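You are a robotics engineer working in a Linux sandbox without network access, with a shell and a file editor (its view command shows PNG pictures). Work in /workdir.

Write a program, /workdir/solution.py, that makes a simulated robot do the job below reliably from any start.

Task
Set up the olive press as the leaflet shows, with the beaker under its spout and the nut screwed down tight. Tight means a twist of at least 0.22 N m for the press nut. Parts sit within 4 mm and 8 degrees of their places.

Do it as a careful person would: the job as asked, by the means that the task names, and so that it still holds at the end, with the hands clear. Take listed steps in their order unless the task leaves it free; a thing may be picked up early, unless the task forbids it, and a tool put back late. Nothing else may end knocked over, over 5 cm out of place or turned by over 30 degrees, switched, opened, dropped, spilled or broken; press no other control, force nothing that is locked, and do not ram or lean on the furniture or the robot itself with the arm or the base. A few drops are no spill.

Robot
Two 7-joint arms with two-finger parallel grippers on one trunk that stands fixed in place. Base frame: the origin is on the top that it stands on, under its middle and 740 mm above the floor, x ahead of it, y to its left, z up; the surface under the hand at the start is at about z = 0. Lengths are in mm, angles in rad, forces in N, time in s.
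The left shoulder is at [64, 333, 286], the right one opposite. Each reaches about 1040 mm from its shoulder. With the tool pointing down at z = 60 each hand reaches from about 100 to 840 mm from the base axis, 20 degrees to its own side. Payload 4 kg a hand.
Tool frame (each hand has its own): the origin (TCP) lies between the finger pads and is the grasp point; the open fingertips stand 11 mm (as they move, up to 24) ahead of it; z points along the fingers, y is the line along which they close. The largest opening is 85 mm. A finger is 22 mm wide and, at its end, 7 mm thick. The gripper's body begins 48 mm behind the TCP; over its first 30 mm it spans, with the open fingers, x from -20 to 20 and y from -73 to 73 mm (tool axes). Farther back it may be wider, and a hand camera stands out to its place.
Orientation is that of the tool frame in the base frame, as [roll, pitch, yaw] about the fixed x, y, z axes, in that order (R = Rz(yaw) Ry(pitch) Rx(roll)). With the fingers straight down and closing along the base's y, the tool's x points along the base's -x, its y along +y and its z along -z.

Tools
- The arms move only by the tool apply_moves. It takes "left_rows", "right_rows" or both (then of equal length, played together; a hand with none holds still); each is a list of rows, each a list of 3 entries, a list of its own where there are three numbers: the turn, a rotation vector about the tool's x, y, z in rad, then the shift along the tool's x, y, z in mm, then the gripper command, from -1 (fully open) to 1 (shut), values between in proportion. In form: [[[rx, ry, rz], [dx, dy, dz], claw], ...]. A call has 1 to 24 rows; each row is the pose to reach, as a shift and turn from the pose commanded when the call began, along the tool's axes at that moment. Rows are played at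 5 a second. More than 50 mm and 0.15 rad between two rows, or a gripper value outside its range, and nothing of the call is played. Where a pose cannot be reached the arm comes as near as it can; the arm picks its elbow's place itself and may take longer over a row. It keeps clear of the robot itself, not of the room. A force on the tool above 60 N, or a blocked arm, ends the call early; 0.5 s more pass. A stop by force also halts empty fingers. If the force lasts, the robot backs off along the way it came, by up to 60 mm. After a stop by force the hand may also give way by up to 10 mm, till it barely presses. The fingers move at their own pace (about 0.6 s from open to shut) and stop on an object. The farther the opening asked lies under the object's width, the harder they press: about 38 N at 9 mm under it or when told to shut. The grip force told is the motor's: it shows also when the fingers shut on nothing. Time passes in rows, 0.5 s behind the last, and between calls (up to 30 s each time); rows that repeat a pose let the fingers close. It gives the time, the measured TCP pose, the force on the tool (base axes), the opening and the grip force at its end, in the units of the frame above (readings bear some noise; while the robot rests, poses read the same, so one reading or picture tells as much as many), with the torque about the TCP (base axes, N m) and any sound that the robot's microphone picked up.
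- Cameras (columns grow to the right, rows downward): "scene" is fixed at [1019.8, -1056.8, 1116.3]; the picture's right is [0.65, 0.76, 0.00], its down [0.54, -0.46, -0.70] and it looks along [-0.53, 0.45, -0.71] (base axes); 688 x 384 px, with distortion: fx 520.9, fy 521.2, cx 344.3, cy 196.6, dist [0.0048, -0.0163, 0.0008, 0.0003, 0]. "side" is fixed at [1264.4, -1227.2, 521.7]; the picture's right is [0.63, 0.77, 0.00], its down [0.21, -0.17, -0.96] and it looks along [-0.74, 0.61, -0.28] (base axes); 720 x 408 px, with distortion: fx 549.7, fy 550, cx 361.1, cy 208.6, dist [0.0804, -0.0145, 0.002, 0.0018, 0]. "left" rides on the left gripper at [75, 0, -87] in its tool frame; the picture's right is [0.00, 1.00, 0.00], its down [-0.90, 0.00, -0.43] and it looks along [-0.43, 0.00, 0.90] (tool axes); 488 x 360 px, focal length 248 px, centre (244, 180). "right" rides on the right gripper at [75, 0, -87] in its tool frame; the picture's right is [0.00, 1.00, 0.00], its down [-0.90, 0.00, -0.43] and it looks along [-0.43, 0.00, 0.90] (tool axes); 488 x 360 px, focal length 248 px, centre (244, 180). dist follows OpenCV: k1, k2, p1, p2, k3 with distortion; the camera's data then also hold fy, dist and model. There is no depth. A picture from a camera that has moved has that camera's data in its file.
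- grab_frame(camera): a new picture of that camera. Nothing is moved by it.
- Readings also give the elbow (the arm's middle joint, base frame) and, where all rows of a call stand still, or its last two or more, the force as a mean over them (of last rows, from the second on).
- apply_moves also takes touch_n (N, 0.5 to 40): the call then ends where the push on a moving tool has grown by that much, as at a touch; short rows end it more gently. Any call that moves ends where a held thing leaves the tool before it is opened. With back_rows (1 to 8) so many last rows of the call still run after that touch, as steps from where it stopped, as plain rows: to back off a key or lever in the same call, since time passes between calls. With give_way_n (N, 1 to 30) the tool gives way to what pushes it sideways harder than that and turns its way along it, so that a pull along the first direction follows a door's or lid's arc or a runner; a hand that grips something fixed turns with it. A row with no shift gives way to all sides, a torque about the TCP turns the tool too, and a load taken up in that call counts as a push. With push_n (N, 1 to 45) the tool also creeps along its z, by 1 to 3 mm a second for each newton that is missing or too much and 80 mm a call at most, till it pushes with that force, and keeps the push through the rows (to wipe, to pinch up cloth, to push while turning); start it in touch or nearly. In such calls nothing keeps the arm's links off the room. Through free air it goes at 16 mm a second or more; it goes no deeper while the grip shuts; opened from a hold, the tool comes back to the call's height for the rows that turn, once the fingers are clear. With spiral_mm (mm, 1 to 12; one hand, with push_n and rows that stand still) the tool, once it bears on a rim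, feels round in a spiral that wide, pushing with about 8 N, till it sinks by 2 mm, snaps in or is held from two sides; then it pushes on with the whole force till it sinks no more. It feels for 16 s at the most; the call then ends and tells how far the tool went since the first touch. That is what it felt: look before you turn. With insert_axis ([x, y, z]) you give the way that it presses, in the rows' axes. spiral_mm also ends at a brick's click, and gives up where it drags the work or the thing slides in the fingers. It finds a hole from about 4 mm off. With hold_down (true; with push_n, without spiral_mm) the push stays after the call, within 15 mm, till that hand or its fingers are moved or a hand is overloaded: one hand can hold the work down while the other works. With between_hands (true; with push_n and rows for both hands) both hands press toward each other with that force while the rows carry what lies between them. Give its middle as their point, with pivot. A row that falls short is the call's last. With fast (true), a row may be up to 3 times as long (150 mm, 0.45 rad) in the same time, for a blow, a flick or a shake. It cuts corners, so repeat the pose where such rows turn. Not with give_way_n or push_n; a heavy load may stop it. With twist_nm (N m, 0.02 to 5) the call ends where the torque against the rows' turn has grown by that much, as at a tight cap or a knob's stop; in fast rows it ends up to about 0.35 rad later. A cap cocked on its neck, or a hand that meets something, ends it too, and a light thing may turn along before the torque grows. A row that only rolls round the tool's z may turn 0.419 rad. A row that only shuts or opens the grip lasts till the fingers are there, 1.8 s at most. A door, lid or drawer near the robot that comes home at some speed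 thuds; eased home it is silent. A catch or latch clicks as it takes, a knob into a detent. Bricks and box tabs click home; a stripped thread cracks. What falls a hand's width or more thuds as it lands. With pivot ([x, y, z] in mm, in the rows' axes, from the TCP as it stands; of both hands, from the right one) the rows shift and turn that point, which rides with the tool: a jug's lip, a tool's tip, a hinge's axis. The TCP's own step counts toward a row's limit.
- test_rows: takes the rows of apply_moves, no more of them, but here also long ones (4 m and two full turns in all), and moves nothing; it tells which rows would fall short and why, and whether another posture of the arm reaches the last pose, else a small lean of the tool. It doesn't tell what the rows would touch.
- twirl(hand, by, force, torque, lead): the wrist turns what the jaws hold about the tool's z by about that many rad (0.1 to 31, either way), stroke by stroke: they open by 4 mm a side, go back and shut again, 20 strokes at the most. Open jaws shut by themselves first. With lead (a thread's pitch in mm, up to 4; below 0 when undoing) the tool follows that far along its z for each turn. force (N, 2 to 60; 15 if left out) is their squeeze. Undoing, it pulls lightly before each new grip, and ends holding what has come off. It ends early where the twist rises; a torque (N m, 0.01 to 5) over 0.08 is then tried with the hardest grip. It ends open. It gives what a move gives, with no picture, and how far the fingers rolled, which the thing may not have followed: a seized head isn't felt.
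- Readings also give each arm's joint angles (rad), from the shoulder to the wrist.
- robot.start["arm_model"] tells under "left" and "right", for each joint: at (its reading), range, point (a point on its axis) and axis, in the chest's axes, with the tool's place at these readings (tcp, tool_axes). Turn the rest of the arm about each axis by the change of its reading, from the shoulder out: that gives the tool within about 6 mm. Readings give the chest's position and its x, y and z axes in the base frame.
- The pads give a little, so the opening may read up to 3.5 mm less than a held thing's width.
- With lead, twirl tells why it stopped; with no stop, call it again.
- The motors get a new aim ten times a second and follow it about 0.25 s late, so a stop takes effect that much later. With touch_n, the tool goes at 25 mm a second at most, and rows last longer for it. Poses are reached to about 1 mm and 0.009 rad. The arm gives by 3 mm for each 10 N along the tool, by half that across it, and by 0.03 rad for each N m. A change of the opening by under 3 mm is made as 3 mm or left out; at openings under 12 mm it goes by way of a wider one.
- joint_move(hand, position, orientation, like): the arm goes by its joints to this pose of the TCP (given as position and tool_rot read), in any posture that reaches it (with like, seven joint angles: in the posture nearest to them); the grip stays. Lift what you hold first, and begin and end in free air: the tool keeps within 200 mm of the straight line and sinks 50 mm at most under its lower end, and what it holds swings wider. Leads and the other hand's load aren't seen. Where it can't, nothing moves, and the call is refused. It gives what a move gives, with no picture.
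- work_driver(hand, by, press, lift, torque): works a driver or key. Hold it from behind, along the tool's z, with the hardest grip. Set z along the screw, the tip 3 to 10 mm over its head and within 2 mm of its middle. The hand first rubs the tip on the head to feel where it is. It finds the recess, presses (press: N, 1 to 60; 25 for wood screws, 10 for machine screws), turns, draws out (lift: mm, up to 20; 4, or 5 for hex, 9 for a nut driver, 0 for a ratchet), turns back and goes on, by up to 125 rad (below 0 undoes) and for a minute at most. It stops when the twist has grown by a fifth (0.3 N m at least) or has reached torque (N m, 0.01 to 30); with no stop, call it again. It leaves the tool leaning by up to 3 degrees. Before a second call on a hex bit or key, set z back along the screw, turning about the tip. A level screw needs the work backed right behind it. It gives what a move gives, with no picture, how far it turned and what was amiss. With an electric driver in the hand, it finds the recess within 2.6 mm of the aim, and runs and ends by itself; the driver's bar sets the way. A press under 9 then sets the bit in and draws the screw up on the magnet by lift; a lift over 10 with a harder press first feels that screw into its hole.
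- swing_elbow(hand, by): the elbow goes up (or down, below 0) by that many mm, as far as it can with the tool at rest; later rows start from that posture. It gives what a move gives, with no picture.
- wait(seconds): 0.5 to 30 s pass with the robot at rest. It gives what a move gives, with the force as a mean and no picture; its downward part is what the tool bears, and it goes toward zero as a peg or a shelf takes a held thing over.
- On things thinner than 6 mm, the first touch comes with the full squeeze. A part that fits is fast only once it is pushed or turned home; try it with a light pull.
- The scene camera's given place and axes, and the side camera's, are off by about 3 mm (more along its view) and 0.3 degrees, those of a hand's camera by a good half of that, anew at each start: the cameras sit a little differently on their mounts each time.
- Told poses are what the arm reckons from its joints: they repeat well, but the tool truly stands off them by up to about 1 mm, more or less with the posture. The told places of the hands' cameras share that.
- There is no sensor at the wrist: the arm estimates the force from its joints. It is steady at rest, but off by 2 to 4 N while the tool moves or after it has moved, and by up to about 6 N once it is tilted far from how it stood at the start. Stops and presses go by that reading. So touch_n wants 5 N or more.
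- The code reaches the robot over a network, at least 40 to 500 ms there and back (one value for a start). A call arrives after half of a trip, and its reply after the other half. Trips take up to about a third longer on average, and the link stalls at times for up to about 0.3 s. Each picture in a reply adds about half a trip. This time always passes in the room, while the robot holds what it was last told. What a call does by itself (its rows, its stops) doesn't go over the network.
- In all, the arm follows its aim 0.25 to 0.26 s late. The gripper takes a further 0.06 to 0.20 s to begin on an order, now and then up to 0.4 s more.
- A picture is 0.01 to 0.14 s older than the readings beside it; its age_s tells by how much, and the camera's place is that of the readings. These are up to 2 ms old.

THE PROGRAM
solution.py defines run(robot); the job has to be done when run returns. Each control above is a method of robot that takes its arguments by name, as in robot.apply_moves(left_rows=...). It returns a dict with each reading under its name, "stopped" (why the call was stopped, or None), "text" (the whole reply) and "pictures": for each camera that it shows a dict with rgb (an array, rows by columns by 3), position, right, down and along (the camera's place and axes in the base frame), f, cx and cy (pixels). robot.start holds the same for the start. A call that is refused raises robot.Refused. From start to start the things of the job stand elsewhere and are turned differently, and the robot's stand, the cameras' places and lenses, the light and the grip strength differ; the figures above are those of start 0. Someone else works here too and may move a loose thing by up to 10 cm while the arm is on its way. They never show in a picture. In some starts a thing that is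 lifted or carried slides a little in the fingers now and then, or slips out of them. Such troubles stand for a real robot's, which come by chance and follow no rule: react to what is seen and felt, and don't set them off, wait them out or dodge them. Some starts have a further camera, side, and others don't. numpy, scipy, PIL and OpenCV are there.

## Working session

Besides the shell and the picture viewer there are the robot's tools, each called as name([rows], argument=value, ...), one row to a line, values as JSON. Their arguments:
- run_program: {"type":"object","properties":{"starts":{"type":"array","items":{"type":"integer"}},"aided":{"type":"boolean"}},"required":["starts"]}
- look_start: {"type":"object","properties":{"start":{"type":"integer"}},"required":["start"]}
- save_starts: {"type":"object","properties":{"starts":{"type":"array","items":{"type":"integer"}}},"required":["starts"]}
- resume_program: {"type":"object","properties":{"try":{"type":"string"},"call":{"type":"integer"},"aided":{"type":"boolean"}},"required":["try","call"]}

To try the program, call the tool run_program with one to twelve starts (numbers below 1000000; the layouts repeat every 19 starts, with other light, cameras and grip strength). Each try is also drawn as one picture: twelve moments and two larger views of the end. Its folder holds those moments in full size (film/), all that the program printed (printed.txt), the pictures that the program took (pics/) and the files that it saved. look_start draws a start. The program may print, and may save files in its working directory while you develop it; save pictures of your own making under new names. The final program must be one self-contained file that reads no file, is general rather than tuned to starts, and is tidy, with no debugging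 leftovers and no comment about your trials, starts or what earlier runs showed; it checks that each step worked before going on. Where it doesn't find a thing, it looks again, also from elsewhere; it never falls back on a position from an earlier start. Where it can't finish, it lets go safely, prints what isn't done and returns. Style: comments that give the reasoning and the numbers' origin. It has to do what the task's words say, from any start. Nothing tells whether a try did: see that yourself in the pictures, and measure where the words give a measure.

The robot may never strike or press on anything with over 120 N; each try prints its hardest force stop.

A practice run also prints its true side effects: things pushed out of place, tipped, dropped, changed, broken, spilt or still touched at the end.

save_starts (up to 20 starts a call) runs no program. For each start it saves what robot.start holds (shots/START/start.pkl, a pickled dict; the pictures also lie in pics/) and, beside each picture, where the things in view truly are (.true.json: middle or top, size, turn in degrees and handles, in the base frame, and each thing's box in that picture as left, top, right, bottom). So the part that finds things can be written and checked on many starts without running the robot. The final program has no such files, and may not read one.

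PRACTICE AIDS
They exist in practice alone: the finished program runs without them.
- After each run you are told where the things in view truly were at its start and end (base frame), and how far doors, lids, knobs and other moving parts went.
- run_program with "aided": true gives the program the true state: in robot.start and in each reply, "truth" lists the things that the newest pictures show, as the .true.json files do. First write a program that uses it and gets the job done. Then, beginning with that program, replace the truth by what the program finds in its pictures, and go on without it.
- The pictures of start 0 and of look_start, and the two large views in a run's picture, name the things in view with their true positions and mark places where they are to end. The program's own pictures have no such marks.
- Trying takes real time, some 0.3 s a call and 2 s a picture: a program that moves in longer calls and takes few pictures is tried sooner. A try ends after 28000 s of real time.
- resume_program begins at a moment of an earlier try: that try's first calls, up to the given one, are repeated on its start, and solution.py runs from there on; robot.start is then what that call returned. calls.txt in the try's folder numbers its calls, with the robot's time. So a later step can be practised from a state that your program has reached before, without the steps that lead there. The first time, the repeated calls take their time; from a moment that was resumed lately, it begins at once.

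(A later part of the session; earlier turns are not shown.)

```bash
cd /workdir; wc -l src/*; cat src/a_geom.py src/c_arm.py
```

```text
  324 src/a_geom.py
  242 src/b_vision.py
  163 src/c_arm.py
  114 src/d_scene.py
  134 src/e_grasp.py
  422 src/f_job.py
 1399 total
"""Sets up the olive press as its leaflet shows.

The parts are found with the hand cameras: a plan view of each is matched against the picture, and
its edges are then fitted in 3D. Every part is looked at again before it is picked, measured in the
fingers before it is set down, and measured once more where it lies. Grasps, and the arm that makes
them, are chosen by the room that the hand has at both ends of the carry.

Lengths are in mm, forces in N, angles in degrees unless they come from or go to the robot.
A pose is a 4 x 4 matrix in the base frame.
"""
import itertools
from collections import Counter
from dataclasses import dataclass
from functools import cached_property

import cv2
import numpy as np
from numpy.linalg import inv, norm
from scipy.spatial.distance import cdist
from scipy.spatial.transform import Rotation


# ------------------------------------------------------------------------------------------ poses

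def shift(x=0.0, y=0.0, z=0.0):
    pose = np.eye(4)
    pose[:3, 3] = x, y, z
    return pose


def screw(motion):
    """The pose for a shift (mm) and a rotation vector (rad), given as six numbers."""
    pose = shift(*motion[:3])
    pose[:3, :3] = Rotation.from_rotvec(motion[3:]).as_matrix()
    return pose


def unscrew(pose):
    return np.r_[pose[:3, 3], Rotation.from_matrix(pose[:3, :3]).as_rotvec()]


def turn(axis, degrees):
    return screw(np.r_[0, 0, 0, np.eye(3)['xyz'.index(axis)] * np.radians(degrees)])


def moved(pose, points):
    return points @ pose[:3, :3].T + pose[:3, 3]


def wrap(degrees):
    return (degrees + 180) % 360 - 180


def bearing(vector):
    return np.degrees(np.arctan2(vector[1], vector[0]))


def apart(a, b):
    """Distance and angle between two poses."""
    motion = unscrew(inv(a) @ b)
    return norm(motion[:3]), np.degrees(norm(motion[3:]))


def pointing_down(heading, lean=0.0):
    """The tool with its camera side toward heading. A lean above 0 raises the camera side."""
    return turn('z', heading) @ turn('x', 180) @ turn('y', lean)


# ----------------------------------------------------------------------------------------- shapes

def prism(corners, bottom, top, pose=np.eye(4), hub=None):
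    """Corners run anticlockwise and are all in sight of hub. Returns points and triangles."""
    corners = np.array(corners, float)
    hub = corners.mean(0) if hub is None else hub
    n = len(corners)
    points = np.vstack([np.c_[corners, np.full(n, bottom)], np.c_[corners, np.full(n, top)],
                        [[*hub, bottom], [*hub, top]]])
    i = np.arange(n)
    j, low = (i + 1) % n, np.full(n, 2 * n)
    faces = [(i, j, j + n), (i, j + n, i + n), (j, i, low), (i + n, j + n, low + 1)]
    return moved(pose, points), np.vstack([np.column_stack(face) for face in faces])


def box(x0, x1, y0, y1, z0, z1, pose=np.eye(4)):
    return prism([(x0, y0), (x1, y0), (x1, y1), (x0, y1)], z0, z1, pose)


def lathe(profile, sides=48, pose=np.eye(4)):
    """Turns an anticlockwise profile of (radius, z) about z. Returns points and triangles."""
    radius, z = np.array(profile, float).T
    radius = np.maximum(radius, 1e-3) * (1 + (np.pi / sides) ** 2 / 3)  # keeps the mean radius
    angle = np.arange(sides) * 2 * np.pi / sides
    points = np.stack([np.outer(radius, np.cos(angle)), np.outer(radius, np.sin(angle)),
                       np.outer(z, np.ones(sides))], -1).reshape(-1, 3)
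    ring, i = np.mgrid[:len(z), :sides].reshape(2, -1)
    a, b, j = ring * sides, (ring + 1) % len(z) * sides, (i + 1) % sides
    return moved(pose, points), np.vstack([np.c_[a + i, a + j, b + j], np.c_[a + i, b + j, b + i]])


def tube(inner, outer, bottom, top, sides=32, pose=np.eye(4)):
    return lathe([(inner, bottom), (outer, bottom), (outer, top), (inner, top)], sides, pose)


def merged(solids):
    starts = np.cumsum([0] + [len(points) for points, _ in solids])
    return (np.vstack([points for points, _ in solids]),
            np.vstack([faces + start for (_, faces), start in zip(solids, starts)]))


class Mesh:
    """Closed solids, with their edges for matching and points on their skin for keeping clear."""

    def __init__(self, solids):
        self.points, self.faces = merged(solids)
        a, b, c = self.points[self.faces].transpose(1, 0, 2)
        cross = np.cross(b - a, c - a)
        self.areas = norm(cross, axis=1) / 2
        self.normals = cross / (2 * self.areas[:, None] + 1e-12)
        # Each edge of a closed solid belongs to two triangles, which sorting puts side by side.
        ends = np.sort(self.faces[:, [0, 1, 1, 2, 2, 0]].reshape(-1, 2), axis=1)
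        order = np.lexsort(ends.T)
        self.edges, self.sides = ends[order[::2]], order.reshape(-1, 2) // 3
        self.sharp = np.einsum('ij,ij->i', *self.normals[self.sides.T]) < 0.75  # bends by over 40

    @cached_property
    def skin(self):
        """Things come closest at their edges, so those get a point every 1.5 mm, faces far fewer."""
        rim, _ = along(self.points[self.edges[self.sharp]], 1.5)
        random = np.random.default_rng(0)
        chosen = random.choice(len(self.faces), int(self.areas.sum() / 30), p=self.areas / self.areas.sum())
        mix = random.dirichlet([1, 1, 1], len(chosen))
        return np.vstack([rim, np.einsum('ij,ijk->ik', mix, self.points[self.faces[chosen]])])

    @cached_property
    def plan(self):
        """Points on the edges that show from straight above, and their directions."""
        above = turn('x', 180) @ shift(z=-1e4)
        points, directions = along(self.contour(above), 2.0)
        shown = ~hidden(points, self.front(above)) & (abs(directions[:, 2]) < 0.9)
        return moved(inv(above), points[shown]), directions[shown] @ above[:3, :3]

    def facing(self, pose):
        """Which triangles face an eye at the origin when the mesh stands at pose."""
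        return np.einsum('ij,ij->i', self.normals, self.points[self.faces[:, 0]] - inv(pose)[:3, 3]) < 0

    def front(self, pose):
        return moved(pose, self.points)[self.faces[self.facing(pose)]]

    def contour(self, pose):
        """The lines of its silhouette and of the sharp edges that face that eye."""
        one, other = self.facing(pose)[self.sides.T]
        return moved(pose, self.points)[self.edges[(one != other) | one & self.sharp]]


def hidden(points, triangles):
    """Which points lie behind any of the triangles, for an eye at the origin that these face."""
    a, b, c = triangles.transpose(1, 0, 2)
    normal = np.cross(b - a, c - a)
    behind = points @ normal.T < np.einsum('ij,ij->i', normal, a) - 0.15 * norm(normal, axis=1)
    for start, end in ((a, b), (b, c), (c, a)):
        behind &= points @ np.cross(start, end).T <= 0
    return behind.any(1)


def along(lines, spacing, lengths=None):
    """Evenly spaced points on lines (n x 2 x 3), and the direction of the line at each."""
    spans = lines[:, 1] - lines[:, 0]
    lengths = norm(spans, axis=1) if lengths is None else lengths
    ends = np.cumsum(lengths)
    marks = np.arange(spacing / 2, lengths.sum(), spacing)
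    line = np.minimum(np.searchsorted(ends, marks), len(lines) - 1)
    points = lines[line, 1] - spans[line] * ((ends[line] - marks) / lengths[line])[:, None]
    return points, spans[line] / norm(spans[line], axis=1, keepdims=True)


# The sizes below were measured in close pictures of the parts. Each part has its origin on its
# underside: halves on the axis of the whole, with their body toward +x, others in their middle.

TABLE = (-40.0, 530.0, -1000.0, 350.0)    # x and y of the table's top, as far as parts are sought
BOARD_TOP, TRAY_FLOOR, SPINDLE_TOP = 15.3, 75.4, 216.5
BEAKER_RING = 128.4         # from the spindle to the middle of the ring under the spout
LUG = (12.0, 82.5, 68.0)    # the mouth of a basket half's lug
STAPLE_DEPTH = 26.0         # how far a staple's legs go into the lugs, or into the sockets of its rest


def press_solids():
    """The origin is on the table under the spindle, with x toward the spout."""
    tray = [(0, 70), (92, 70), (92, 83), (89, 83), (89, TRAY_FLOOR), (0, TRAY_FLOOR)]
    spindle = [(0, TRAY_FLOOR), (6.8, TRAY_FLOOR), (6.8, 211), (5.1, SPINDLE_TOP), (0, SPINDLE_TOP)]
    return ([box(-100, 185, -105, 105, 0, BOARD_TOP), lathe(tray, 64), lathe(spindle, 16),
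             tube(29, 33, BOARD_TOP, BOARD_TOP + 0.1, pose=shift(BEAKER_RING)),
             box(91, 113.5, -10.5, 10.5, 68, 77)]
            + [box(74.5, 80.5, -6, 6, TRAY_FLOOR, 82, turn('z', a)) for a in (0, 55, 125, 180, 235, 305)]
            + [box(-2, 2, y - 5, y + 5, TRAY_FLOOR, 79) for y in (-68, 68)])


def mat_solids():
    """A ring of 21 to 57 mm radius and 23 mm height, its edges rounded by 3 mm."""
    corners = [(54, 3, -90), (54, 20, 0), (24, 20, 90), (24, 3, 180)]
    return [lathe([(r + 3 * np.cos(a), z + 3 * np.sin(a)) for r, z, start in corners
                   for a in np.radians(start + np.arange(0, 91, 30))], 36)]


def basket_solids():
    staves = [box(64, 71.5, -9.7, 9.7, 0, 80, turn('z', 19.4 * i)) for i in range(-4, 5)]
    return staves + [tube(4.8, 7.2, 40, LUG[2], 16, shift(LUG[0], y)) for y in (-LUG[1], LUG[1])]


def staple_solids():
    """Its head measures 34 x 8 x 18, but the rounded edges show a little inside that."""
    leg = [(0, 0), (0.8, 0), (2, 2.5), (2, 28.3), (0, 28.3)]
    return [lathe(leg, 12, shift(x)) for x in (-LUG[0], LUG[0])] + [box(-16.7, 16.7, -3.7, 3.7, 28.3, 45.7)]


def rest_solids():
    return [box(-26, 26, -50, 50, 0, 11)] + [tube(4.5, 8.8, 11, 40, 16, shift(x, y))
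                                             for x in (-12, 12) for y in (-28, 28)]


def plate_solids():
    rim = [(61 * np.cos(a), 61 * np.sin(a)) for a in np.radians(np.linspace(-88.4, 88.4, 25))]
    notch = [(1.7, 9.4), (7, 9.4), (10, 4), (10, -4), (7, -9.4), (1.7, -9.4)]
    return [prism(rim + notch, 0, 12, hub=(14, 0)), box(25, 49, -3.6, 3.6, 12, 32)]


def nut_solids():
    ball = [(8 * np.cos(a), 58.5 + 8 * np.sin(a)) for a in np.radians(np.linspace(-55, 90, 7))]
    return [tube(7.4, 17, 0, 22)] + [lathe([(0, 16), (4.5, 16)] + ball, 12, shift(z=13) @ turn('y', a))
                                     for a in (-90, 90)]


SHEET = turn('z', 90) @ turn('x', 60)   # the leaflet leans back by 30 degrees; x is across, y up it


def leaflet_solids():
    """The origin is the middle of its foot. Its twelve frames and its plan count as edges too."""
    frames = [(103 * i, 103 * i + 103, 90 * j + 7, 90 * j + 97) for i in range(-2, 2) for j in range(3)]
    return ([box(-214, 214, 0, 312, -2, 0, SHEET), box(128, 179, 14, 83, 0.1, 0.2, SHEET)]
            + [box(*frame, 0, 0.1, SHEET) for frame in frames])


def hand_boxes(opening):
    """The hand as boxes (x0, x1, y0, y1, z0, z1) in the tool frame, for the side y > 0."""
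    # The fingers swing on links of 57.5 mm, so their tips go from 11 to 24 mm ahead as they shut.
    tip = tip_ahead(opening)
    face = opening / 2
    return np.array([
        (-11, 11, face, face + 7.5, tip - 40, tip),                 # pad
        (-7.5, 7.5, face, face + 13, tip - 40, tip - 8),            # rib behind the pad
        (-19.5, 19.5, face, face + 15, -48, tip - 39),              # knuckle
        (-13.5, 13.5, face, face + 32, -48, tip - 40),              # outer link, in three steps
        (-13.5, 13.5, 0, min(face + 48, 73), -64, -48),
        (-13.5, 13.5, 0, 64 + opening / 9, -100, -64),
        (-20, 20, 0, max(face + 15, 42), -78, -48),                 # palm
        (-32, 32, 0, 42, -105, -78),
        (-46, 46, 0, 46, -340, -105),                               # wrist
        (-56, -33, 0, 17, -122, -84),                               # plug
        (30, 98, 0, 16, -130, -84),                                 # camera on its bracket
        (35, 83, 0, 46, -170, -140)])                               # the wrist's own camera


def tip_ahead(opening):
    return np.sqrt(57.5 ** 2 - (opening / 2 - 5.65) ** 2) - 33


def hand_solids(boxes):
    return [box(x0, x1, *sorted((side * y0, side * y1)), z0, z1)
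            for x0, x1, y0, y1, z0, z1 in boxes for side in (-1, 1)]


@dataclass(eq=False)
class Kind:
    name: str
    mesh: Mesh
    period: float   # it looks the same again after this turn; 0 if it is round
    colour: object  # a hue in degrees as Picture.likeness reckons it, 'dark' or 'grey'
    spots: list     # points on top of it that show this colour
    whole: object = None    # for a part that has fallen over: its kind when upright,
    rest: object = None     # and the pose of that in this one's frame

    def __post_init__(self):
        if self.whole is None:
            self.whole, self.rest = self, np.eye(4)

    def fallen(self, tilt, spin, spots, period=360):
        """The part spun about its own z and then tipped toward +x. spots are in the part's frame."""
        rest = turn('y', tilt) @ turn('z', spin)
        rest = shift(z=-moved(rest, self.mesh.points)[:, 2].min()) @ rest
        return Kind(self.name, Mesh([(moved(rest, self.mesh.points), self.mesh.faces)]), period, self.colour,
                    moved(rest, np.array(spots, float)), self, rest)


def around(radius, z):
    return [(radius, 0, z), (0, radius, z), (-radius, 0, z), (0, -radius, z)]


PRESS = Kind('press', Mesh(press_solids()), 360, 8, around(45, TRAY_FLOOR))
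LEAFLET = Kind('leaflet', Mesh(leaflet_solids()), 360, 42,
               moved(SHEET, np.array([(137, 26, 0), (170, 26, 0), (45, 26, 0), (84, 41, 0)])))
REST = Kind('staple rest', Mesh(rest_solids()), 180, 45, [(21, 0, 11), (-21, 0, 11), (0, 45, 11), (0, -45, 11)])
BEAKER = Kind('beaker', Mesh([lathe([(0, 0), (23, 0), (26, 3), (28, 46), (25, 46), (24, 4), (0, 4)])]),
              0, 'grey', around(20, 40))
MAT = Kind('mat', Mesh(mat_solids()), 0, 71, around(39, 23))
BASKET = Kind('basket half', Mesh(basket_solids()), 360, 52, [(68, 0, 80), (36, 57, 80), (36, -57, 80)])
STAPLE = Kind('staple', Mesh(staple_solids()), 180, 'grey', [(0, 0, 46), (10, 0, 46), (-10, 0, 46)])
PLATE = Kind('half plate', Mesh(plate_solids()), 360, 42, [(16, 0, 12), (15, 42, 12), (15, -42, 12)])
BLOCK = Kind('block', Mesh([box(-42, 42, -12, 12, 0, 24)]), 180, 60, [(0, 0, 24), (34, 0, 24), (-34, 0, 24)])
DISC = Kind('thrust disc', Mesh([lathe([(8, 0), (38, 0), (38, 6), (16, 6), (16, 18), (8, 18)])]),
            0, 8, around(29, 6))
NUT = Kind('nut', Mesh(nut_solids()), 180, 'dark', [(0, 12, 22), (0, -12, 22), (58, 0, 19), (-58, 0, 19)])


# The other ways in which a part that has slipped from the fingers can come to rest.
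FALLEN = [
    BEAKER.fallen(87.3, 0, [(-27, 0, 25), (-26.3, 0, 10), (-27.7, 0, 40)]),
    BASKET.fallen(90, 0, [(64, 0, 40), (50, 40, 40), (50, -40, 40)]),
    BASKET.fallen(90, 180, [(71.5, 0, 38), (56, 45, 38), (56, -45, 38)]),
    STAPLE.fallen(90, 90, [(0, 3.7, 37), (10, 3.7, 37), (-10, 3.7, 37)]),
    *(PLATE.fallen(161, spin, [(30, 0, 0), (15, 42, 0), (15, -42, 0)]) for spin in (-90, 90)),
    BLOCK.fallen(90, 0, [(-42, 0, 12), (-42, 7, 12), (-42, -7, 12)], 90),
    DISC.fallen(180, 0, around(24, 0), 0),
    NUT.fallen(180, 0, [(0, 12, 0), (0, -12, 0), (58, 0, 6), (-58, 0, 6)], 180),
    *(NUT.fallen(90, spin, [(0, 17, 11), (30, 4, 13), (-30, 4, 13)]) for spin in (81, 99))]

# ------------------------------------------------------------------------------------------- arms

WIDEST = 85.3
CAMERA = np.array([75.0, 0.0, -87.0])                   # in the tool frame
SIGHT = np.array([-0.174, 0.0, 0.985])                  # to the middle of what the fingers leave free
UPPER_ARM, FOREARM, HAND = 421.0, 314.0, 310.0          # between the joints of arm_model
LOWEST = 100.0      # nothing travels lower: the tallest loose part stands 80 mm high
TOUCH = 9.0         # the force estimate wanders by up to 6 N while the arm moves


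class Setback(Exception):
    """A step did not go as planned."""


def viewing(point, distance, attitude):
    """The tool pose with that attitude from which the camera has point in free sight."""
    return shift(*(point - moved(attitude, CAMERA + distance * SIGHT))) @ attitude


def between(start, end, part):
    return start @ screw(unscrew(inv(start) @ end) * part)


class Arm:
    def __init__(self, robot, name):
        self.robot, self.name = robot, name
        model = robot.start['arm_model'][name]
        self.shoulder = np.add(robot.start['chest position'], [*model['point'][0][:2], 0])
        # The two arms are mirror images, so their last joints count in opposite senses.
        self.sense = -np.sign(np.dot(model['axis'][6], model['tool_axes'][2]))
        self.offset = np.eye(4)     # brings this arm's readings in line with the other's
        self.mount = MOUNT
        self.claw = -1.0
        self.read(robot.start)

    def read(self, reply):
        told = shift(*reply[self.name + '_position'])
        told[:3, :3] = Rotation.from_euler('xyz', reply[self.name + '_tool_rot']).as_matrix()
        self.pose = self.offset @ told
        self.opening = reply[self.name + '_gripper_width']
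        self.force = np.array(reply[self.name + '_wrist_force'])
        self.moment = np.array(reply[self.name + '_moment'])
        self.joints = np.array(reply[self.name + '_joint angles'])
        self.elbow = np.array(reply[self.name + '_elbow'])
        self.stopped = reply.get('stopped')

    def frame(self, pose):
        """The span from shoulder to wrist, its direction, and the way up at right angles to that."""
        reach = moved(pose, np.array([0, 0, -HAND])) - self.shoulder
        ahead = reach / norm(reach)
        up = np.array([0, 0, 1]) - ahead * ahead[2]
        return norm(reach), ahead, up / norm(up)

    def posture(self, pose):
        """With the elbow up: the span from shoulder to wrist, the wrist's bend and its roll."""
        span, ahead, up = self.frame(pose)
        cos = np.clip((span ** 2 + FOREARM ** 2 - UPPER_ARM ** 2) / (2 * span * FOREARM), -1, 1)
        forearm = (cos * ahead - np.sqrt(1 - cos ** 2) * up) @ pose[:3, :3]
        return span, np.degrees(np.arccos(np.clip(forearm[2], -1, 1))), bearing(forearm)

    def ease(self, pose):
        """How far the pose is from the joints' ends and from a straight wrist, in about degrees."""
        span, bend, roll = self.posture(pose)
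        return min((span - 250) / 3, (722 - span) / 3, bend - 16, 114 - bend, 168 - abs(roll))

    def rows(self, poses):
        rows, last = [], np.zeros(3)
        for pose in poses:
            motion = unscrew(inv(self.pose) @ pose)
            short_way = motion[3:]
            long_way = short_way * (1 - 2 * np.pi / max(norm(short_way), 1e-9))
            last = min(short_way, long_way, key=lambda way: norm(way - last))
            rows.append([last.tolist(), motion[:3].tolist(), self.claw])
        return {self.name + '_rows': rows}

    def can_follow(self, *legs):
        """Asks the robot, which also knows where it would meet itself. It takes 24 rows."""
        poses = [leg[i] for leg in legs
                 for i in np.unique(np.linspace(0, len(leg) - 1, 24 // len(legs)).round().astype(int))]
        try:
            return 'fall short' not in self.robot.test_rows(**self.rows(poses))['text']
        except self.robot.Refused:
            return False

    def move(self, poses, pace=45.0, **guard):
        """Goes through the poses at pace mm a row. Tells whether it got there without a stop."""
        steps = []
        for start, end in zip([self.pose] + poses, poses):
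            distance, angle = apart(start, end)
            count = int(max(distance / pace, angle / min(8, pace / 4))) + 1
            steps += [between(start, end, (i + 1) / count) for i in range(count)]
        for first in range(0, len(steps), 24):
            self.read(self.robot.apply_moves(**self.rows(steps[first:first + 24]), **guard))
            if self.stopped:
                return False
        return True

    def go(self, poses, pace=45.0, **guard):
        """A move that has to arrive."""
        if not self.move(poses, pace, **guard) or apart(self.pose, poses[-1])[0] > 10:
            raise Setback(f'the {self.name} arm did not arrive ({self.stopped})')

    def travel(self, poses, pace=45.0):
        """A long move through free air. Left alone, the elbow would wander toward the wall behind."""
        for first in range(0, len(poses), 10):
            self.go(poses[first:first + 10], pace)
            _, ahead, up = self.frame(self.pose)
            elbow = self.elbow - self.shoulder
            if abs(bearing([elbow @ up, elbow @ np.cross(ahead, up)])) > 18:
                self.read(self.robot.swing_elbow(hand=self.name, by=200))

    def grip(self, opening):
        self.claw = float(np.clip(1 - 2 * opening / WIDEST, -1, 1))
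        self.read(self.robot.apply_moves(**self.rows([self.pose])))

    def picture(self):
        self.read(self.robot.wait(seconds=0.5))     # the arm settles by up to 1.4 mm after a move
        shot = self.robot.grab_frame(camera=self.name)['pictures'][self.name]
        return Picture(shot, self.pose, self.mount, self.opening)

    def route(self, start, end, body, obstacles):
        """Poses from start straight up, round the arm's own base and straight down to end.

        body holds points of the hand and its load in the tool frame. They pass over the obstacles
        by 20 mm, and no higher than needed, so that a part that slips has not far to fall.
        """
        a, b = start[:3, 3] - self.shoulder, end[:3, 3] - self.shoulder
        swing = wrap(bearing(b) - bearing(a))
        # The last joint cannot go all the way round: turn the way that keeps it within its range.
        roll = self.posture(start)[2]
        if start is self.pose:
            told = self.sense * np.degrees(self.joints[6])
            roll = told + wrap(roll - told)
        expected = swing + self.posture(end)[2] - roll
        spin = expected + wrap(bearing(end[:, 1]) - bearing(start[:, 1]) - expected)
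        tilt = unscrew(inv(turn('z', spin) @ start) @ end) * [0, 0, 0, 1, 1, 1]
        parts = np.linspace(0, 1, int(max(norm(b - a) / 40, abs(spin) / 8, np.degrees(norm(tilt)) / 8)) + 2)
        tall = obstacles[obstacles[:, 2] > LOWEST - 20]

        def arc(bulge):
            poses, lifts = [], []
            for part in parts:
                radius = np.interp(part, [0, 1], [norm(a[:2]), norm(b[:2])]) + bulge * np.sin(np.pi * part)
                pose = turn('z', spin * part) @ start @ screw(tilt * part)
                pose[:3, 3] = self.shoulder + moved(turn('z', bearing(a) + swing * part),
                                                    np.array([radius, 0, a[2] + (b[2] - a[2]) * part]))
                points = moved(pose, body)
                under = np.where(cdist(points[:, :2], tall[:, :2]) < 25, tall[:, 2] + 20, 0)
                lifts.append(max(0, (under.max(1, initial=LOWEST) - points[:, 2]).max()))
                poses.append(pose)
            heights = np.array([pose[2, 3] for pose in poses]) + lifts
            # One rise and one descent, each a pose early, as the arm cuts corners.
            heights = np.minimum(np.maximum.accumulate(heights), np.maximum.accumulate(heights[::-1])[::-1])
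            heights = np.max([heights, np.r_[heights[1:], 0], np.r_[0, heights[:-1]]], axis=0)
            return [shift(z=z - pose[2, 3]) @ pose for pose, z in zip(poses, heights)]

        # A leaning hand that turns near the base or at full stretch needs a wider or closer arc.
        arcs = [arc(0)]
        if min(map(self.ease, arcs[0][1:-1]), default=0) < 0:
            arcs += [arc(bulge) for bulge in (70, 140, -70, -140)]
        return max(arcs, key=lambda poses: min(map(self.ease, poses[1:-1]), default=0)) + [end]
```

```bash
cd /workdir; cat src/b_vision.py
```

```text
# --------------------------------------------------------------------------------------- pictures

# Where a hand camera is meant to sit in the tool frame: it looks 25.5 degrees toward the fingers.
MOUNT = shift(75, 0, -87) @ turn('y', -25.5) @ turn('z', 90)
# How far it may sit off that: across and along its view (mm), then about these axes (rad).
MOUNT_SPREAD = np.array([1, 1, 2.5, 0.002, 0.002, 0.002])
# Edges of the open hand that stand out against any background, in the tool frame, for y > 0.
FINGER_LINES = np.array([
    [(12.38, 43.37, 5.10), (11.93, 49.73, 5.75)], [(7.41, 41.47, 7.57), (-5.92, 41.59, 7.55)],
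    [(-7.43, 41.29, 5.59), (-7.19, 40.95, -25.31)], [(9.84, 53.59, -3.28), (9.99, 53.68, -22.85)],
    [(10.07, 59.18, -34.31), (10.68, 64.58, -36.94)], [(12.91, 7.52, -50.58), (13.07, 14.34, -50.65)],
    [(14.74, 49.76, -31.12), (15.09, 51.38, -32.63)]])
DIRECTIONS = 12     # edges are sorted into so many bearings


class Picture:
    def __init__(self, shot, tool, mount, opening):
        self.tool, self.eye = tool, tool @ mount
        self.rgb, self.focus = shot['rgb'], shot['f']
        self.middle = np.array([shot['cx'], shot['cy']]) - 0.5
        self.size = np.array(self.rgb.shape[1::-1])
        # The square root evens out the contrast of edges in light and in shade.
        self.image = cv2.GaussianBlur(16 * np.sqrt(self.rgb.astype(np.float32)), (0, 0), 0.6)
        self.hand = Mesh(hand_solids(hand_boxes(opening)[:8] + [-1, 1, -0.3, 1, -1, 1])).front(inv(mount))

    def project(self, points):
        """The pixels of points given in the camera's frame."""
        return points[..., :2] / np.maximum(points[..., 2:], 1e-3) * self.focus + self.middle

    def shows(self, points, screens):
        """Which of the points lie in the picture and behind none of the triangles (camera's frame)."""
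        pixels = self.project(points)
        shown = ((pixels > 3) & (pixels < self.size - 4)).all(1)
        if shown.any():
            corners = self.project(screens)
            near = (corners.max(1) > pixels[shown].min(0)) & (corners.min(1) < pixels[shown].max(0))
            shown[shown] = ~hidden(points[shown], screens[near.all(1)])
        return shown

    def outline(self, mesh, pose, screens):
        """Points on those edges of mesh that should show, and their directions (camera's frame)."""
        lines = mesh.contour(pose)
        lines = lines[(lines[..., 2] > 20).all(1)]
        lengths = norm(np.diff(self.project(lines), axis=1)[:, 0], axis=1)
        points, directions = along(lines, max(2.5, lengths.sum() / 1500), lengths)
        shown = self.shows(points, np.vstack([mesh.front(pose), self.hand, *screens]))
        return points[shown], directions[shown]

    def normals(self, points, directions):
        way = self.project(points + 0.01 * directions) - self.project(points)
        return way[:, ::-1] * [1, -1] / (norm(way, axis=1, keepdims=True) + 1e-12)

    def contrast(self, pixels, normals, offsets):
        """The change of colour across an edge, at half-pixel offsets along each normal."""
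        offsets = np.r_[offsets[0] - 0.5, offsets, offsets[-1] + 0.5]
        colours = 0
        for aside in (-1, 0, 1):
            where = (pixels + aside * normals[:, ::-1] * [-1, 1])[:, None] + normals[:, None] * offsets[:, None]
            colours += cv2.remap(self.image, where.astype(np.float32), None, cv2.INTER_CUBIC,
                                 borderMode=cv2.BORDER_REPLICATE) / 3
        return norm(colours[:, 2:] - colours[:, :-2], axis=2)

    def likeness(self, colour):
        """For each pixel, from 0 to 1, how well it has that colour."""
        hue, chroma, brightness = self.colours
        if colour == 'dark':
            return np.interp(brightness, [0.5, 0.8], [1, 0])
        if colour == 'grey':
            return np.interp(chroma, [0.05, 0.1], [1, 0]) * np.interp(brightness, [0.25, 0.4], [0, 1])
        # Glare takes away chroma, and it moves a red far more than a brown or a yellow.
        slack = 25 if colour < 20 else 9
        return np.interp(abs(hue - colour), [slack, slack + 12], [1, 0]) * np.interp(chroma, [0.03, 0.06], [0, 1])

    @cached_property
    def colours(self):
        """Hue, chroma and brightness, with the grey of the table taken for white."""
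        rgb = cv2.GaussianBlur(self.rgb.astype(np.float32), (0, 0), 0.8) + 1
        greyish = (rgb.max(2) > 50) & (rgb.min(2) > 0.7 * rgb.max(2))
        rgb /= np.median(rgb[greyish], axis=0) if greyish.any() else 128
        warm, yellow = (-np.diff(rgb, axis=2) / rgb.sum(2, keepdims=True)).transpose(2, 0, 1)
        return np.degrees(np.arctan2(yellow, warm)), np.hypot(warm, yellow), rgb.max(2)

    @cached_property
    def ridges(self):
        """For each bearing that a level edge may have, how surely one lies within 2 mm of a pixel."""
        dx, dy = (cv2.Sobel(self.image, cv2.CV_32F, *order) / 8 for order in ((1, 0), (0, 1)))
        xx, xy, yy = (dx * dx).sum(2), (dx * dy).sum(2), (dy * dy).sum(2)
        strength = np.sqrt(xx + yy)
        sure = strength / (strength + 6) * (strength > 0.7 * cv2.dilate(strength, np.ones((3, 3))))
        # The edge and the eye span a plane, which holds just one level direction.
        angle = np.arctan2(2 * xy, xx - yy) / 2
        u, v = (np.mgrid[:self.size[1], :self.size[0]][::-1] - self.middle[:, None, None]) / self.focus
        plane = np.dstack([np.cos(angle), np.sin(angle), -u * np.cos(angle) - v * np.sin(angle)])
        level = bearing((plane @ self.eye[:3, :3].T).transpose(2, 0, 1)) + 90
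        radius = max(1, round(2 * self.focus / self.eye[2, 3]))
        disc = cv2.getStructuringElement(cv2.MORPH_ELLIPSE, (2 * radius + 1,) * 2)
        return np.array([cv2.GaussianBlur(cv2.dilate(sure * (abs(wrap(2 * (level - b))) < 40), disc), (0, 0), 0.7)
                         for b in np.arange(DIRECTIONS) * 180 / DIRECTIONS])

    def pixels(self, places, offsets):
        """Rows and columns of each place plus each offset. Those outside the picture fall on its rim."""
        places, offsets = moved(inv(self.eye), places).T, (offsets @ self.eye[:3, :3]).T
        x, y, z = places.astype(np.float32)[:, :, None] + offsets.astype(np.float32)[:, None]
        scale = self.focus / np.maximum(z, 1)
        return tuple(np.clip((side * scale + float(middle + 0.5)).astype(np.int32), 0, size - 1)
                     for side, middle, size in zip((y, x), self.middle[::-1], self.size[::-1]))

    def guesses(self, kind, floor, count):
        """The likeliest poses of kind standing at the height floor, found on a grid of 3 mm."""
        anchor = np.array(kind.spots[0], float)
        points, directions = kind.mesh.plan
        near = np.flatnonzero(norm((points - anchor)[:, :2], axis=1) < 150)
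        near = near[np.linspace(0, len(near) - 1, 60).astype(int)]
        points, bearings = points[near] - anchor, bearing(directions[near].T)
        paint = np.pad(self.likeness(kind.colour)[1:-1, 1:-1], 1)
        grid = np.mgrid[TABLE[0]:TABLE[1]:3, TABLE[2]:TABLE[3]:3, :1].reshape(3, -1).T + [0, 0, floor + anchor[2]]
        grid = grid[paint[self.pixels(grid, np.zeros((1, 3)))][:, 0] > 0.3]
        found = []
        for yaw in np.arange(0, max(kind.period, 1), 4.0):
            spin = turn('z', yaw)
            hues = paint[self.pixels(grid, moved(spin, kind.spots - anchor))].mean(1)
            places, hues = grid[hues > 0.45], hues[hues > 0.45]
            bins = np.round((bearings + yaw) * DIRECTIONS / 180).astype(int) % DIRECTIONS
            # A fifth of the points weeds out most places before all of them are tried.
            for some, keep in ((slice(0, None, 5), 300), (slice(None), 20 if kind.period else 300)):
                rows, columns = self.pixels(places, moved(spin, points[some]))
                scores = self.ridges[bins[some], rows, columns].mean(1) * (1 + hues)
                best = np.argsort(-scores)[:keep]
                places, hues = places[best], hues[best]
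            found += [(score, place, yaw) for score, place in zip(scores[best], places - moved(spin, anchor))]
        found.sort(key=lambda entry: -entry[0])
        poses = []
        for score, place, yaw in found:
            if len(poses) == count or score < 0.5:
                break
            if all(norm(place - pose[:3, 3]) > 20 for pose in poses):
                poses.append(shift(*place) @ turn('z', yaw))
        return poses


def fit(views, spread):
    """Finds the change of some numbers that lays model edges on the edges in pictures.

    Each view is (picture, place, marks): place(change) is a pose in the camera's frame, and
    marks(pose) gives the edge points and directions to look for. spread tells how far each number
    may be off. Returns the change, and the share of points that met an edge.
    """
    random = np.random.default_rng(0)
    change, spread = np.zeros(len(spread)), np.array(spread, float)
    for reach in (None, 2.5, 1.5, 1.5):
        seen = []
        for picture, place, marks in views:
            pose = place(change * spread)
            points, directions = marks(pose)
            pixels, normals = picture.project(points), picture.normals(points, directions)
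            nudged = [moved(place((change + step) * spread) @ inv(pose), points) for step in 1e-3 * np.eye(len(spread))]
            seen.append((picture, pixels, normals, 1e3 * ((picture.project(np.array(nudged)) - pixels) * normals).sum(2).T))
        slopes = np.vstack([entry[3] for entry in seen])
        if len(slopes) < 12:
            return change * spread, 0.0
        span = reach or np.clip(np.ceil(2.5 * norm(slopes, axis=1).max()), 3, 60)
        offsets = np.arange(-span - 0.5, span + 0.6, 0.5)
        contrast = np.vstack([picture.contrast(pixels, normals, offsets) for picture, pixels, normals, _ in seen if len(pixels)])
        before, here, after = contrast[:, :-2], contrast[:, 1:-1], contrast[:, 2:]
        peaks = here * ((here >= before) & (here > after) & (here > 4))     # 4 is above the grain
        offsets, each = offsets[1:-1], np.arange(len(slopes))
        if reach is None:
            # First a random search that narrows step by step, so as not to cling to a wrong edge.
            sure = (peaks / (peaks + 10)).astype(np.float32)
            for width in (1, 0.6, 0.35, 0.2, 0.1):
                blur = max(1.5, width * span / 4)
                tent = np.max([np.roll(sure, k, 1) * (1 - abs(k) / 2 / blur) for k in range(-int(2 * blur), int(2 * blur) + 1)], axis=0)
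                tries = change + width * np.vstack([0 * change, random.normal(size=(1200, len(spread)))])
                cells = np.clip(2 * (tries @ slopes.T + span) + 0.5, 0, len(offsets) - 1).astype(int)
                change = tries[np.argmax(tent[each, cells].mean(1) - 0.004 * (tries ** 2).sum(1))]
            continue
        # Then least squares on the nearest edges, placed between pixels by a parabola.
        best = np.argmax(np.sqrt(peaks) * np.exp(-(offsets / reach) ** 2), axis=1)
        met = peaks[each, best] > 0
        low, top, high = before[each, best], here[each, best], after[each, best]
        miss = offsets[best] + met * (low - high) / (4 * np.minimum(low - 2 * top + high, -1e-6))
        step = np.zeros(len(spread))
        for _ in range(3):
            # Neighbouring points err alike, so each counts as good to a pixel only.
            weighted = slopes.T * (met / (1 + ((miss - slopes @ step) / (0.3 * reach)) ** 2))
            step = np.linalg.solve(weighted @ slopes + np.eye(len(spread)), weighted @ miss - change)
        change = change + step
    return change * spread, np.mean(met & (abs(miss - slopes @ step) < 1))


def match(mesh, pose, pictures, spread, others=(), pivot=None):
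    """Fits mesh near pose. spread counts along and about the axes of pivot, in mm and degrees.

    others are (mesh, pose) of things that may hide it. Returns the pose and the share met.
    """
    pivot = pose if pivot is None else pivot

    def place(change):
        return pivot @ screw(change) @ inv(pivot) @ pose

    def view(picture):
        eye = inv(picture.eye)
        screens = [other.front(eye @ where) for other, where in others]
        return picture, lambda change: eye @ place(change), lambda at: picture.outline(mesh, at, screens)

    change, share = fit([view(picture) for picture in pictures], np.r_[spread[:3], np.radians(spread[3:])])
    return place(change), share


def track(mesh, pose, pictures, spreads, others, pivot=None):
    """Fits mesh with a narrow spread, then with a wide one, which counts only if it meets clearly more edges."""
    narrow, wide = spreads
    near = match(mesh, pose, pictures, narrow, others, pivot)
    far = near[0], 0
    for spread in wide, wide, wide, narrow:
        far = max(far, match(mesh, far[0], pictures, spread, others, pivot), key=lambda result: result[1])
    return far if far[1] > near[1] + 0.06 else near


def calibrate(pictures, press=None):
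    """Where a camera truly sits on its hand, from its open fingers and from views of the press.

    Returns the mount, the pose of the press as this arm reckons it, and the share of edges met.
    """
    points, directions = along(np.vstack([FINGER_LINES, FINGER_LINES * [1, -1, 1]]), 1.0)

    def mount(change):
        return MOUNT @ screw(change[:6])

    def view(picture):
        return (picture, lambda change: inv(picture.tool @ mount(change)) @ press @ screw(change[6:]),
                lambda at: picture.outline(PRESS.mesh, at, []))

    views = [(picture, lambda change: inv(mount(change)), lambda at: (moved(at, points), directions @ at[:3, :3].T))
             for picture in pictures]
    if press is None:
        change, share = fit(views, MOUNT_SPREAD)
        return mount(change), None, share
    change, share = fit(views + [view(picture) for picture in pictures], np.r_[MOUNT_SPREAD, 2, 2, 1, 0.002, 0.002, 0.02])
    return mount(change), press @ screw(change[6:]), share
```

```bash
cd /workdir; cat src/d_scene.py src/e_grasp.py
```

```text
# ------------------------------------------------------------------------------------------ scene

# In the order in which they are sought: a large thing, once known, explains away what looks like
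# a small one on it.
STOCK = {PRESS: 1, LEAFLET: 1, BASKET: 2, MAT: 2, REST: 1, STAPLE: 2, PLATE: 2, DISC: 1, BLOCK: 4, NUT: 1, BEAKER: 1}
# The arms' columns, and the trunk's pole with its clamp.
STAND = Mesh([tube(0, 48, 0, 330, 16, shift(62, y)) for y in (-331, 331)]
             + [tube(0, 62, 0, 130, 16), tube(0, 40, 130, 330, 16)])
FROM_ABOVE = turn('x', 180) @ shift(z=-1e5)
SURE = 0.6          # of a part's edges so many are met where it truly lies, mostly about 0.9


@dataclass(eq=False)
class Thing:
    kind: Kind
    pose: np.ndarray
    loose: bool = True      # it lies about on the table, where someone may move it

    @property
    def middle(self):
        return moved(self.pose, (self.kind.mesh.points.min(0) + self.kind.mesh.points.max(0)) / 2)


def standing(kind, mm, degrees):
    """The spread for a thing that stands flat on a known floor."""
    return mm, mm, 0.3, 0.1, 0.1, degrees if kind.period else 0.01


class Scene:
    """What is known to be where."""

    def __init__(self):
        self.things = []
        self.dropped = set()    # the kinds of which one may lie any way up

    def all(self, kind):
        return [thing for thing in self.things if thing.kind.whole is kind]

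    def lose(self, thing):
        self.things.remove(thing)
        self.dropped.add(thing.kind.whole)

    def lacks(self, kind):
        return len(self.all(kind)) < STOCK[kind]

    def others(self, thing=None):
        return [(STAND, np.eye(4))] + [(other.kind.mesh, other.pose) for other in self.things if other is not thing]

    def cloud(self, thing=None):
        """Points on everything but thing."""
        return np.vstack([moved(pose, mesh.skin) for mesh, pose in self.others(thing)])

    def sight(self, thing, pictures, spread, least=0.6, fitter=match):
        """Fits thing in those pictures that should show at least that part of it.

        Returns its pose and the share of its edges met, which is None if no picture shows it.
        """
        kind, others = thing.kind, self.others(thing)

        def shown(picture, points):
            eye = inv(picture.eye)
            screens = np.vstack([picture.hand] + [mesh.front(eye @ pose) for mesh, pose in others])
            return picture.shows(moved(eye @ thing.pose, points), screens)

        pictures = [picture for picture in pictures if shown(picture, kind.mesh.plan[0]).mean() >= least]
        if not pictures:
            return thing.pose, None
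        pose, share = fitter(kind.mesh, thing.pose, pictures, spread, others)
        spots = np.array(kind.spots, float)
        hues = np.concatenate([picture.likeness(kind.colour)[picture.pixels(moved(pose, spots), np.zeros((1, 3)))]
                               [shown(picture, spots + [0, 0, 0.5]), 0] for picture in pictures])
        return pose, share * (len(hues) == 0 or hues.mean() > 0.5)

    def covered(self, thing):
        """Whether something else is known to stand in its place."""
        below = moved(thing.pose, np.array(thing.kind.spots, float)) * [1, 1, 0]
        screens = [mesh.front(FROM_ABOVE @ pose) for mesh, pose in self.others(thing)
                   if not (thing.kind is STAPLE and mesh is REST.mesh)]
        return hidden(moved(FROM_ABOVE, below), np.vstack(screens)).any()

    def discover(self, whole, pictures):
        kinds = [whole] + [kind for kind in FALLEN if kind.whole is whole and whole in self.dropped]
        least, found = 0.35 if whole is LEAFLET else 0.6, []
        for kind in kinds:
            if kind is STAPLE:      # too small to be found alone: they stand in the sockets of their rest
                guesses = [(pictures, rest.pose @ shift(0, y, 40 - STAPLE_DEPTH)) for rest in self.all(REST) for y in (-28, 28)]
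            else:
                guesses = [([picture], pose) for picture in pictures for pose in picture.guesses(kind, 0, STOCK[whole] + 2)]
            for first, pose in guesses:
                thing = Thing(kind, pose, loose=kind not in (PRESS, LEAFLET))
                if self.covered(thing) or any(other.kind is kind and share > SURE and apart(pose, other.pose)[0] < 4
                                              for share, other in found):
                    continue
                thing.pose, share = self.sight(thing, first, standing(kind, 2, 3), least)
                if share and share > 0.45:
                    thing.pose, share = self.sight(thing, pictures, standing(kind, 1, 1), least)
                    found.append((share or 0, thing))
        for share, thing in sorted(found, key=lambda entry: -entry[0]):
            if share > SURE and self.lacks(whole) and not self.covered(thing):
                self.things.append(thing)

    def review(self, pictures):
        """Follows the loose things, forgets those that are gone and seeks all that are lacking."""
        for thing in [thing for thing in self.things if thing.loose]:
            pose, share = self.sight(thing, pictures, standing(thing.kind, 1.5, 2))
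            if share is not None:
                thing.pose = pose
                if share < SURE - 0.1:
                    self.things.remove(thing)
        for kind in STOCK:
            if self.lacks(kind):
                self.discover(kind, pictures)


# ----------------------------------------------------------------------------------------- grasps

@dataclass(eq=False)
class Grasp:
    tool: np.ndarray    # in the part's frame
    width: float
    slack: float        # how far each finger stands off the part on the way in
    cost: float

    @property
    def opening(self):
        return self.width + 2 * self.slack

    @property
    def release(self):
        return max(self.width + 4, 14)      # the gripper does not go straight to less than 12 mm


def pinch(place, heading, lean, width, slack=7.0, cost=0.0):
    """A grasp with the ends of the pads over place, and their lowest corner at its height."""
    rise = 11 * (np.cos(np.radians(lean)) + abs(np.sin(np.radians(lean))))
    tool = place @ shift(z=rise) @ pointing_down(heading, lean) @ shift(z=11 - tip_ahead(width))
    return Grasp(tool, width, slack, cost + abs(lean) / 60)


# A hand that stands upright beside the spindle meets it with its links, so most grasps lean.
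GRASPS = {
    BEAKER: [pinch(shift(z=24), 0, lean, 56) for lean in (0, 20)],
    # A pad 22 mm wide bears on its corners in the mat's hole, 17 mm from the middle.
    MAT: [pinch(shift(37.3, 0, 9), heading, lean, 39.5, slack=4.5, cost=float(lean < 0))
          for heading in (-90, 90) for lean in (-45, 45)],
    # The inner finger has to stay above the mats, which end 34 mm under the rim.
    BASKET: [pinch(turn('z', 19.4 * stave) @ shift(67.7, 0, 55), heading, lean, 7.5, cost=0.6 * abs(stave))
             for stave in range(-2, 3) for heading in (-90, 90) for lean in (20, 32, 45)],
    STAPLE: [pinch(shift(0, y, 32), 90, lean, 34, slack=6) for y in (-3, 0, 3) for lean in (-15, 0, 15, 30)],
    PLATE: [pinch(shift(x, 0, 15), heading, lean, 7.2) for x in (37, 41) for heading in (0, 180) for lean in (-11, 0, 11)],
    # Off the block's middle, the inner finger finds room between the spindle and a plate's fin.
    BLOCK: [pinch(shift(x, 0, 12), 0, lean, 24, slack=6) for x in (-15.5, 15.5) for lean in (-25, 25, 38)],
    DISC: [pinch(shift(z=8), 0, 0, 32)],
    NUT: [pinch(shift(z=4), 0, 0, 34)],
}


def askew(kind, place, width, leans, slack=5.0):
    """Grasps of a fallen part across place (in the upright part's frame), from those of the leans that come from above."""
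    tools = [kind.rest @ place @ pointing_down(heading, side * lean) @ shift(z=11 - tip_ahead(width))
             for heading in (0, 180) for side in (-1, 1) for lean in leans]
    return [Grasp(tool, width, slack, 1 + tool[2, 2]) for tool in tools if tool[2, 2] < -0.3]


def rescue_grasps(kind):
    """Where it can be, a fallen part is pinched along the line about which it has to be turned back."""
    lying = turn('z', -bearing(kind.rest[1]) + 90)      # its y is that line
    if kind.whole is BASKET:
        return [grasp for stave in (-3, 3) for z in (62, 70)
                for grasp in askew(kind, turn('z', 19.4 * stave + 90) @ shift(0, -67.7, z), 7.5, (20, 35, 50))]
    if kind.whole is STAPLE:    # the pads' corners just clear the table
        return [grasp for lean in (30, 45, 60) for grasp in askew(kind, lying @ shift(-12, 0, 39), 34, [lean])]
    if kind.whole is NUT and abs(kind.rest[2, 2]) < 0.5:
        return askew(kind, shift(0, 3, 11) @ turn('z', 90) @ turn('y', 90) @ turn('z', 90), 22, (0, 20))
    place, width, leans = {BEAKER: (shift(z=24), 55, (35, 45, 55)), PLATE: (shift(31.4, 0, 6), 59, (100, 115, 130)),
                           BLOCK: (shift(-25, 0, 12), 24, (35, 45, 55)), DISC: (shift(z=2), 76, (120, 130)),
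                           NUT: (shift(z=6), 34, (120, 130))}[kind.whole]
    return askew(kind, place @ lying, width, leans, min(5, (WIDEST - width) / 2))


GRASPS.update((kind, rescue_grasps(kind)) for kind in FALLEN)


def alike(pose, period):
    """The poses in which a part with that period looks just as it does at pose."""
    return [pose @ turn('z', angle) for angle in np.arange(0, 360, period or 15)]


def room(tool, opening, cloud):
    """The least distance from the hand to the points or the table, below 0 where they enter it."""
    boxes = hand_boxes(opening)
    points = moved(inv(tool), cloud)
    points[:, 1] = abs(points[:, 1])
    points = points[(abs(points[:, 0]) < 115) & (points[:, 1] < 90) & (points[:, 2] < 40)]
    beyond = np.maximum(boxes[:, None, ::2] - points, points - boxes[:, None, 1::2])
    distances = norm(np.maximum(beyond, 0), axis=2) + np.minimum(beyond.max(2), 0)
    # The table's height is known far better than the place of anything on it.
    return min(distances.min(initial=20), 3 * moved(tool, merged(hand_solids(boxes))[0])[:, 2].min())


@dataclass(eq=False)
class Plan:
    arm: Arm
    thing: Thing
    grasp: Grasp
    opening: float
    spin: np.ndarray            # which of the thing's like poses the grasp counts from
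    goal: np.ndarray
    merit: float
    origin: np.ndarray = None   # where the thing was taken from
    held: np.ndarray = None     # its pose in the tool frame while it is in the fingers

    @property
    def pick(self):
        return self.thing.pose @ self.spin @ self.grasp.tool

    @property
    def place(self):
        return self.goal @ self.grasp.tool


def plans(scene, arms, things, goals):
    """The ways to bring one of the things to one of the goals."""
    kind, found = things[0].kind, []
    clearing = SPINDLE_TOP + 25 - goals[0][2, 3] if goals[0][2, 3] > 50 else LOWEST

    def near(thing, pose):
        cloud = scene.cloud(thing)
        return cloud[norm(cloud[:, :2] - pose[:2, 3], axis=1) < 280]

    def best(arm, grasp, poses, rise, merit):
        eases = [min(arm.ease(shift(z=z) @ pose @ grasp.tool) for z in (0, rise)) for pose in poses]
        rated = [(merit(pose @ grasp.tool), np.interp(ease, [2, 12, 25], [0, 2.5, 3]), pose)
                 for pose, ease in zip(poses, eases) if ease > 2]
        # The hand's boxes are a little larger than the hand, and a loose neighbour gives way.
        return sorted([(a + b, pose) for a, b, pose in rated if a > -3], key=lambda entry: -entry[0])[:2]

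    for thing in things:
        here, there = near(thing, thing.pose), near(thing, goals[0])
        for arm, grasp in itertools.product(arms, GRASPS[kind]):
            opening = grasp.opening if thing.loose else grasp.release      # the press leaves no room for more
            places = best(arm, grasp, goals, clearing, lambda tool: min(room(tool, grasp.release, there), 5))
            picks = places and best(arm, grasp, alike(thing.pose, kind.period), LOWEST,
                                    lambda tool: np.interp(room(tool, opening, here), [-30, 3, 12], [-30, 3, 6]))
            found += [Plan(arm, thing, grasp, opening, inv(thing.pose) @ start, goal, a + b - grasp.cost)
                      for (a, start), (b, goal) in itertools.product(picks, places)]
    return found
```

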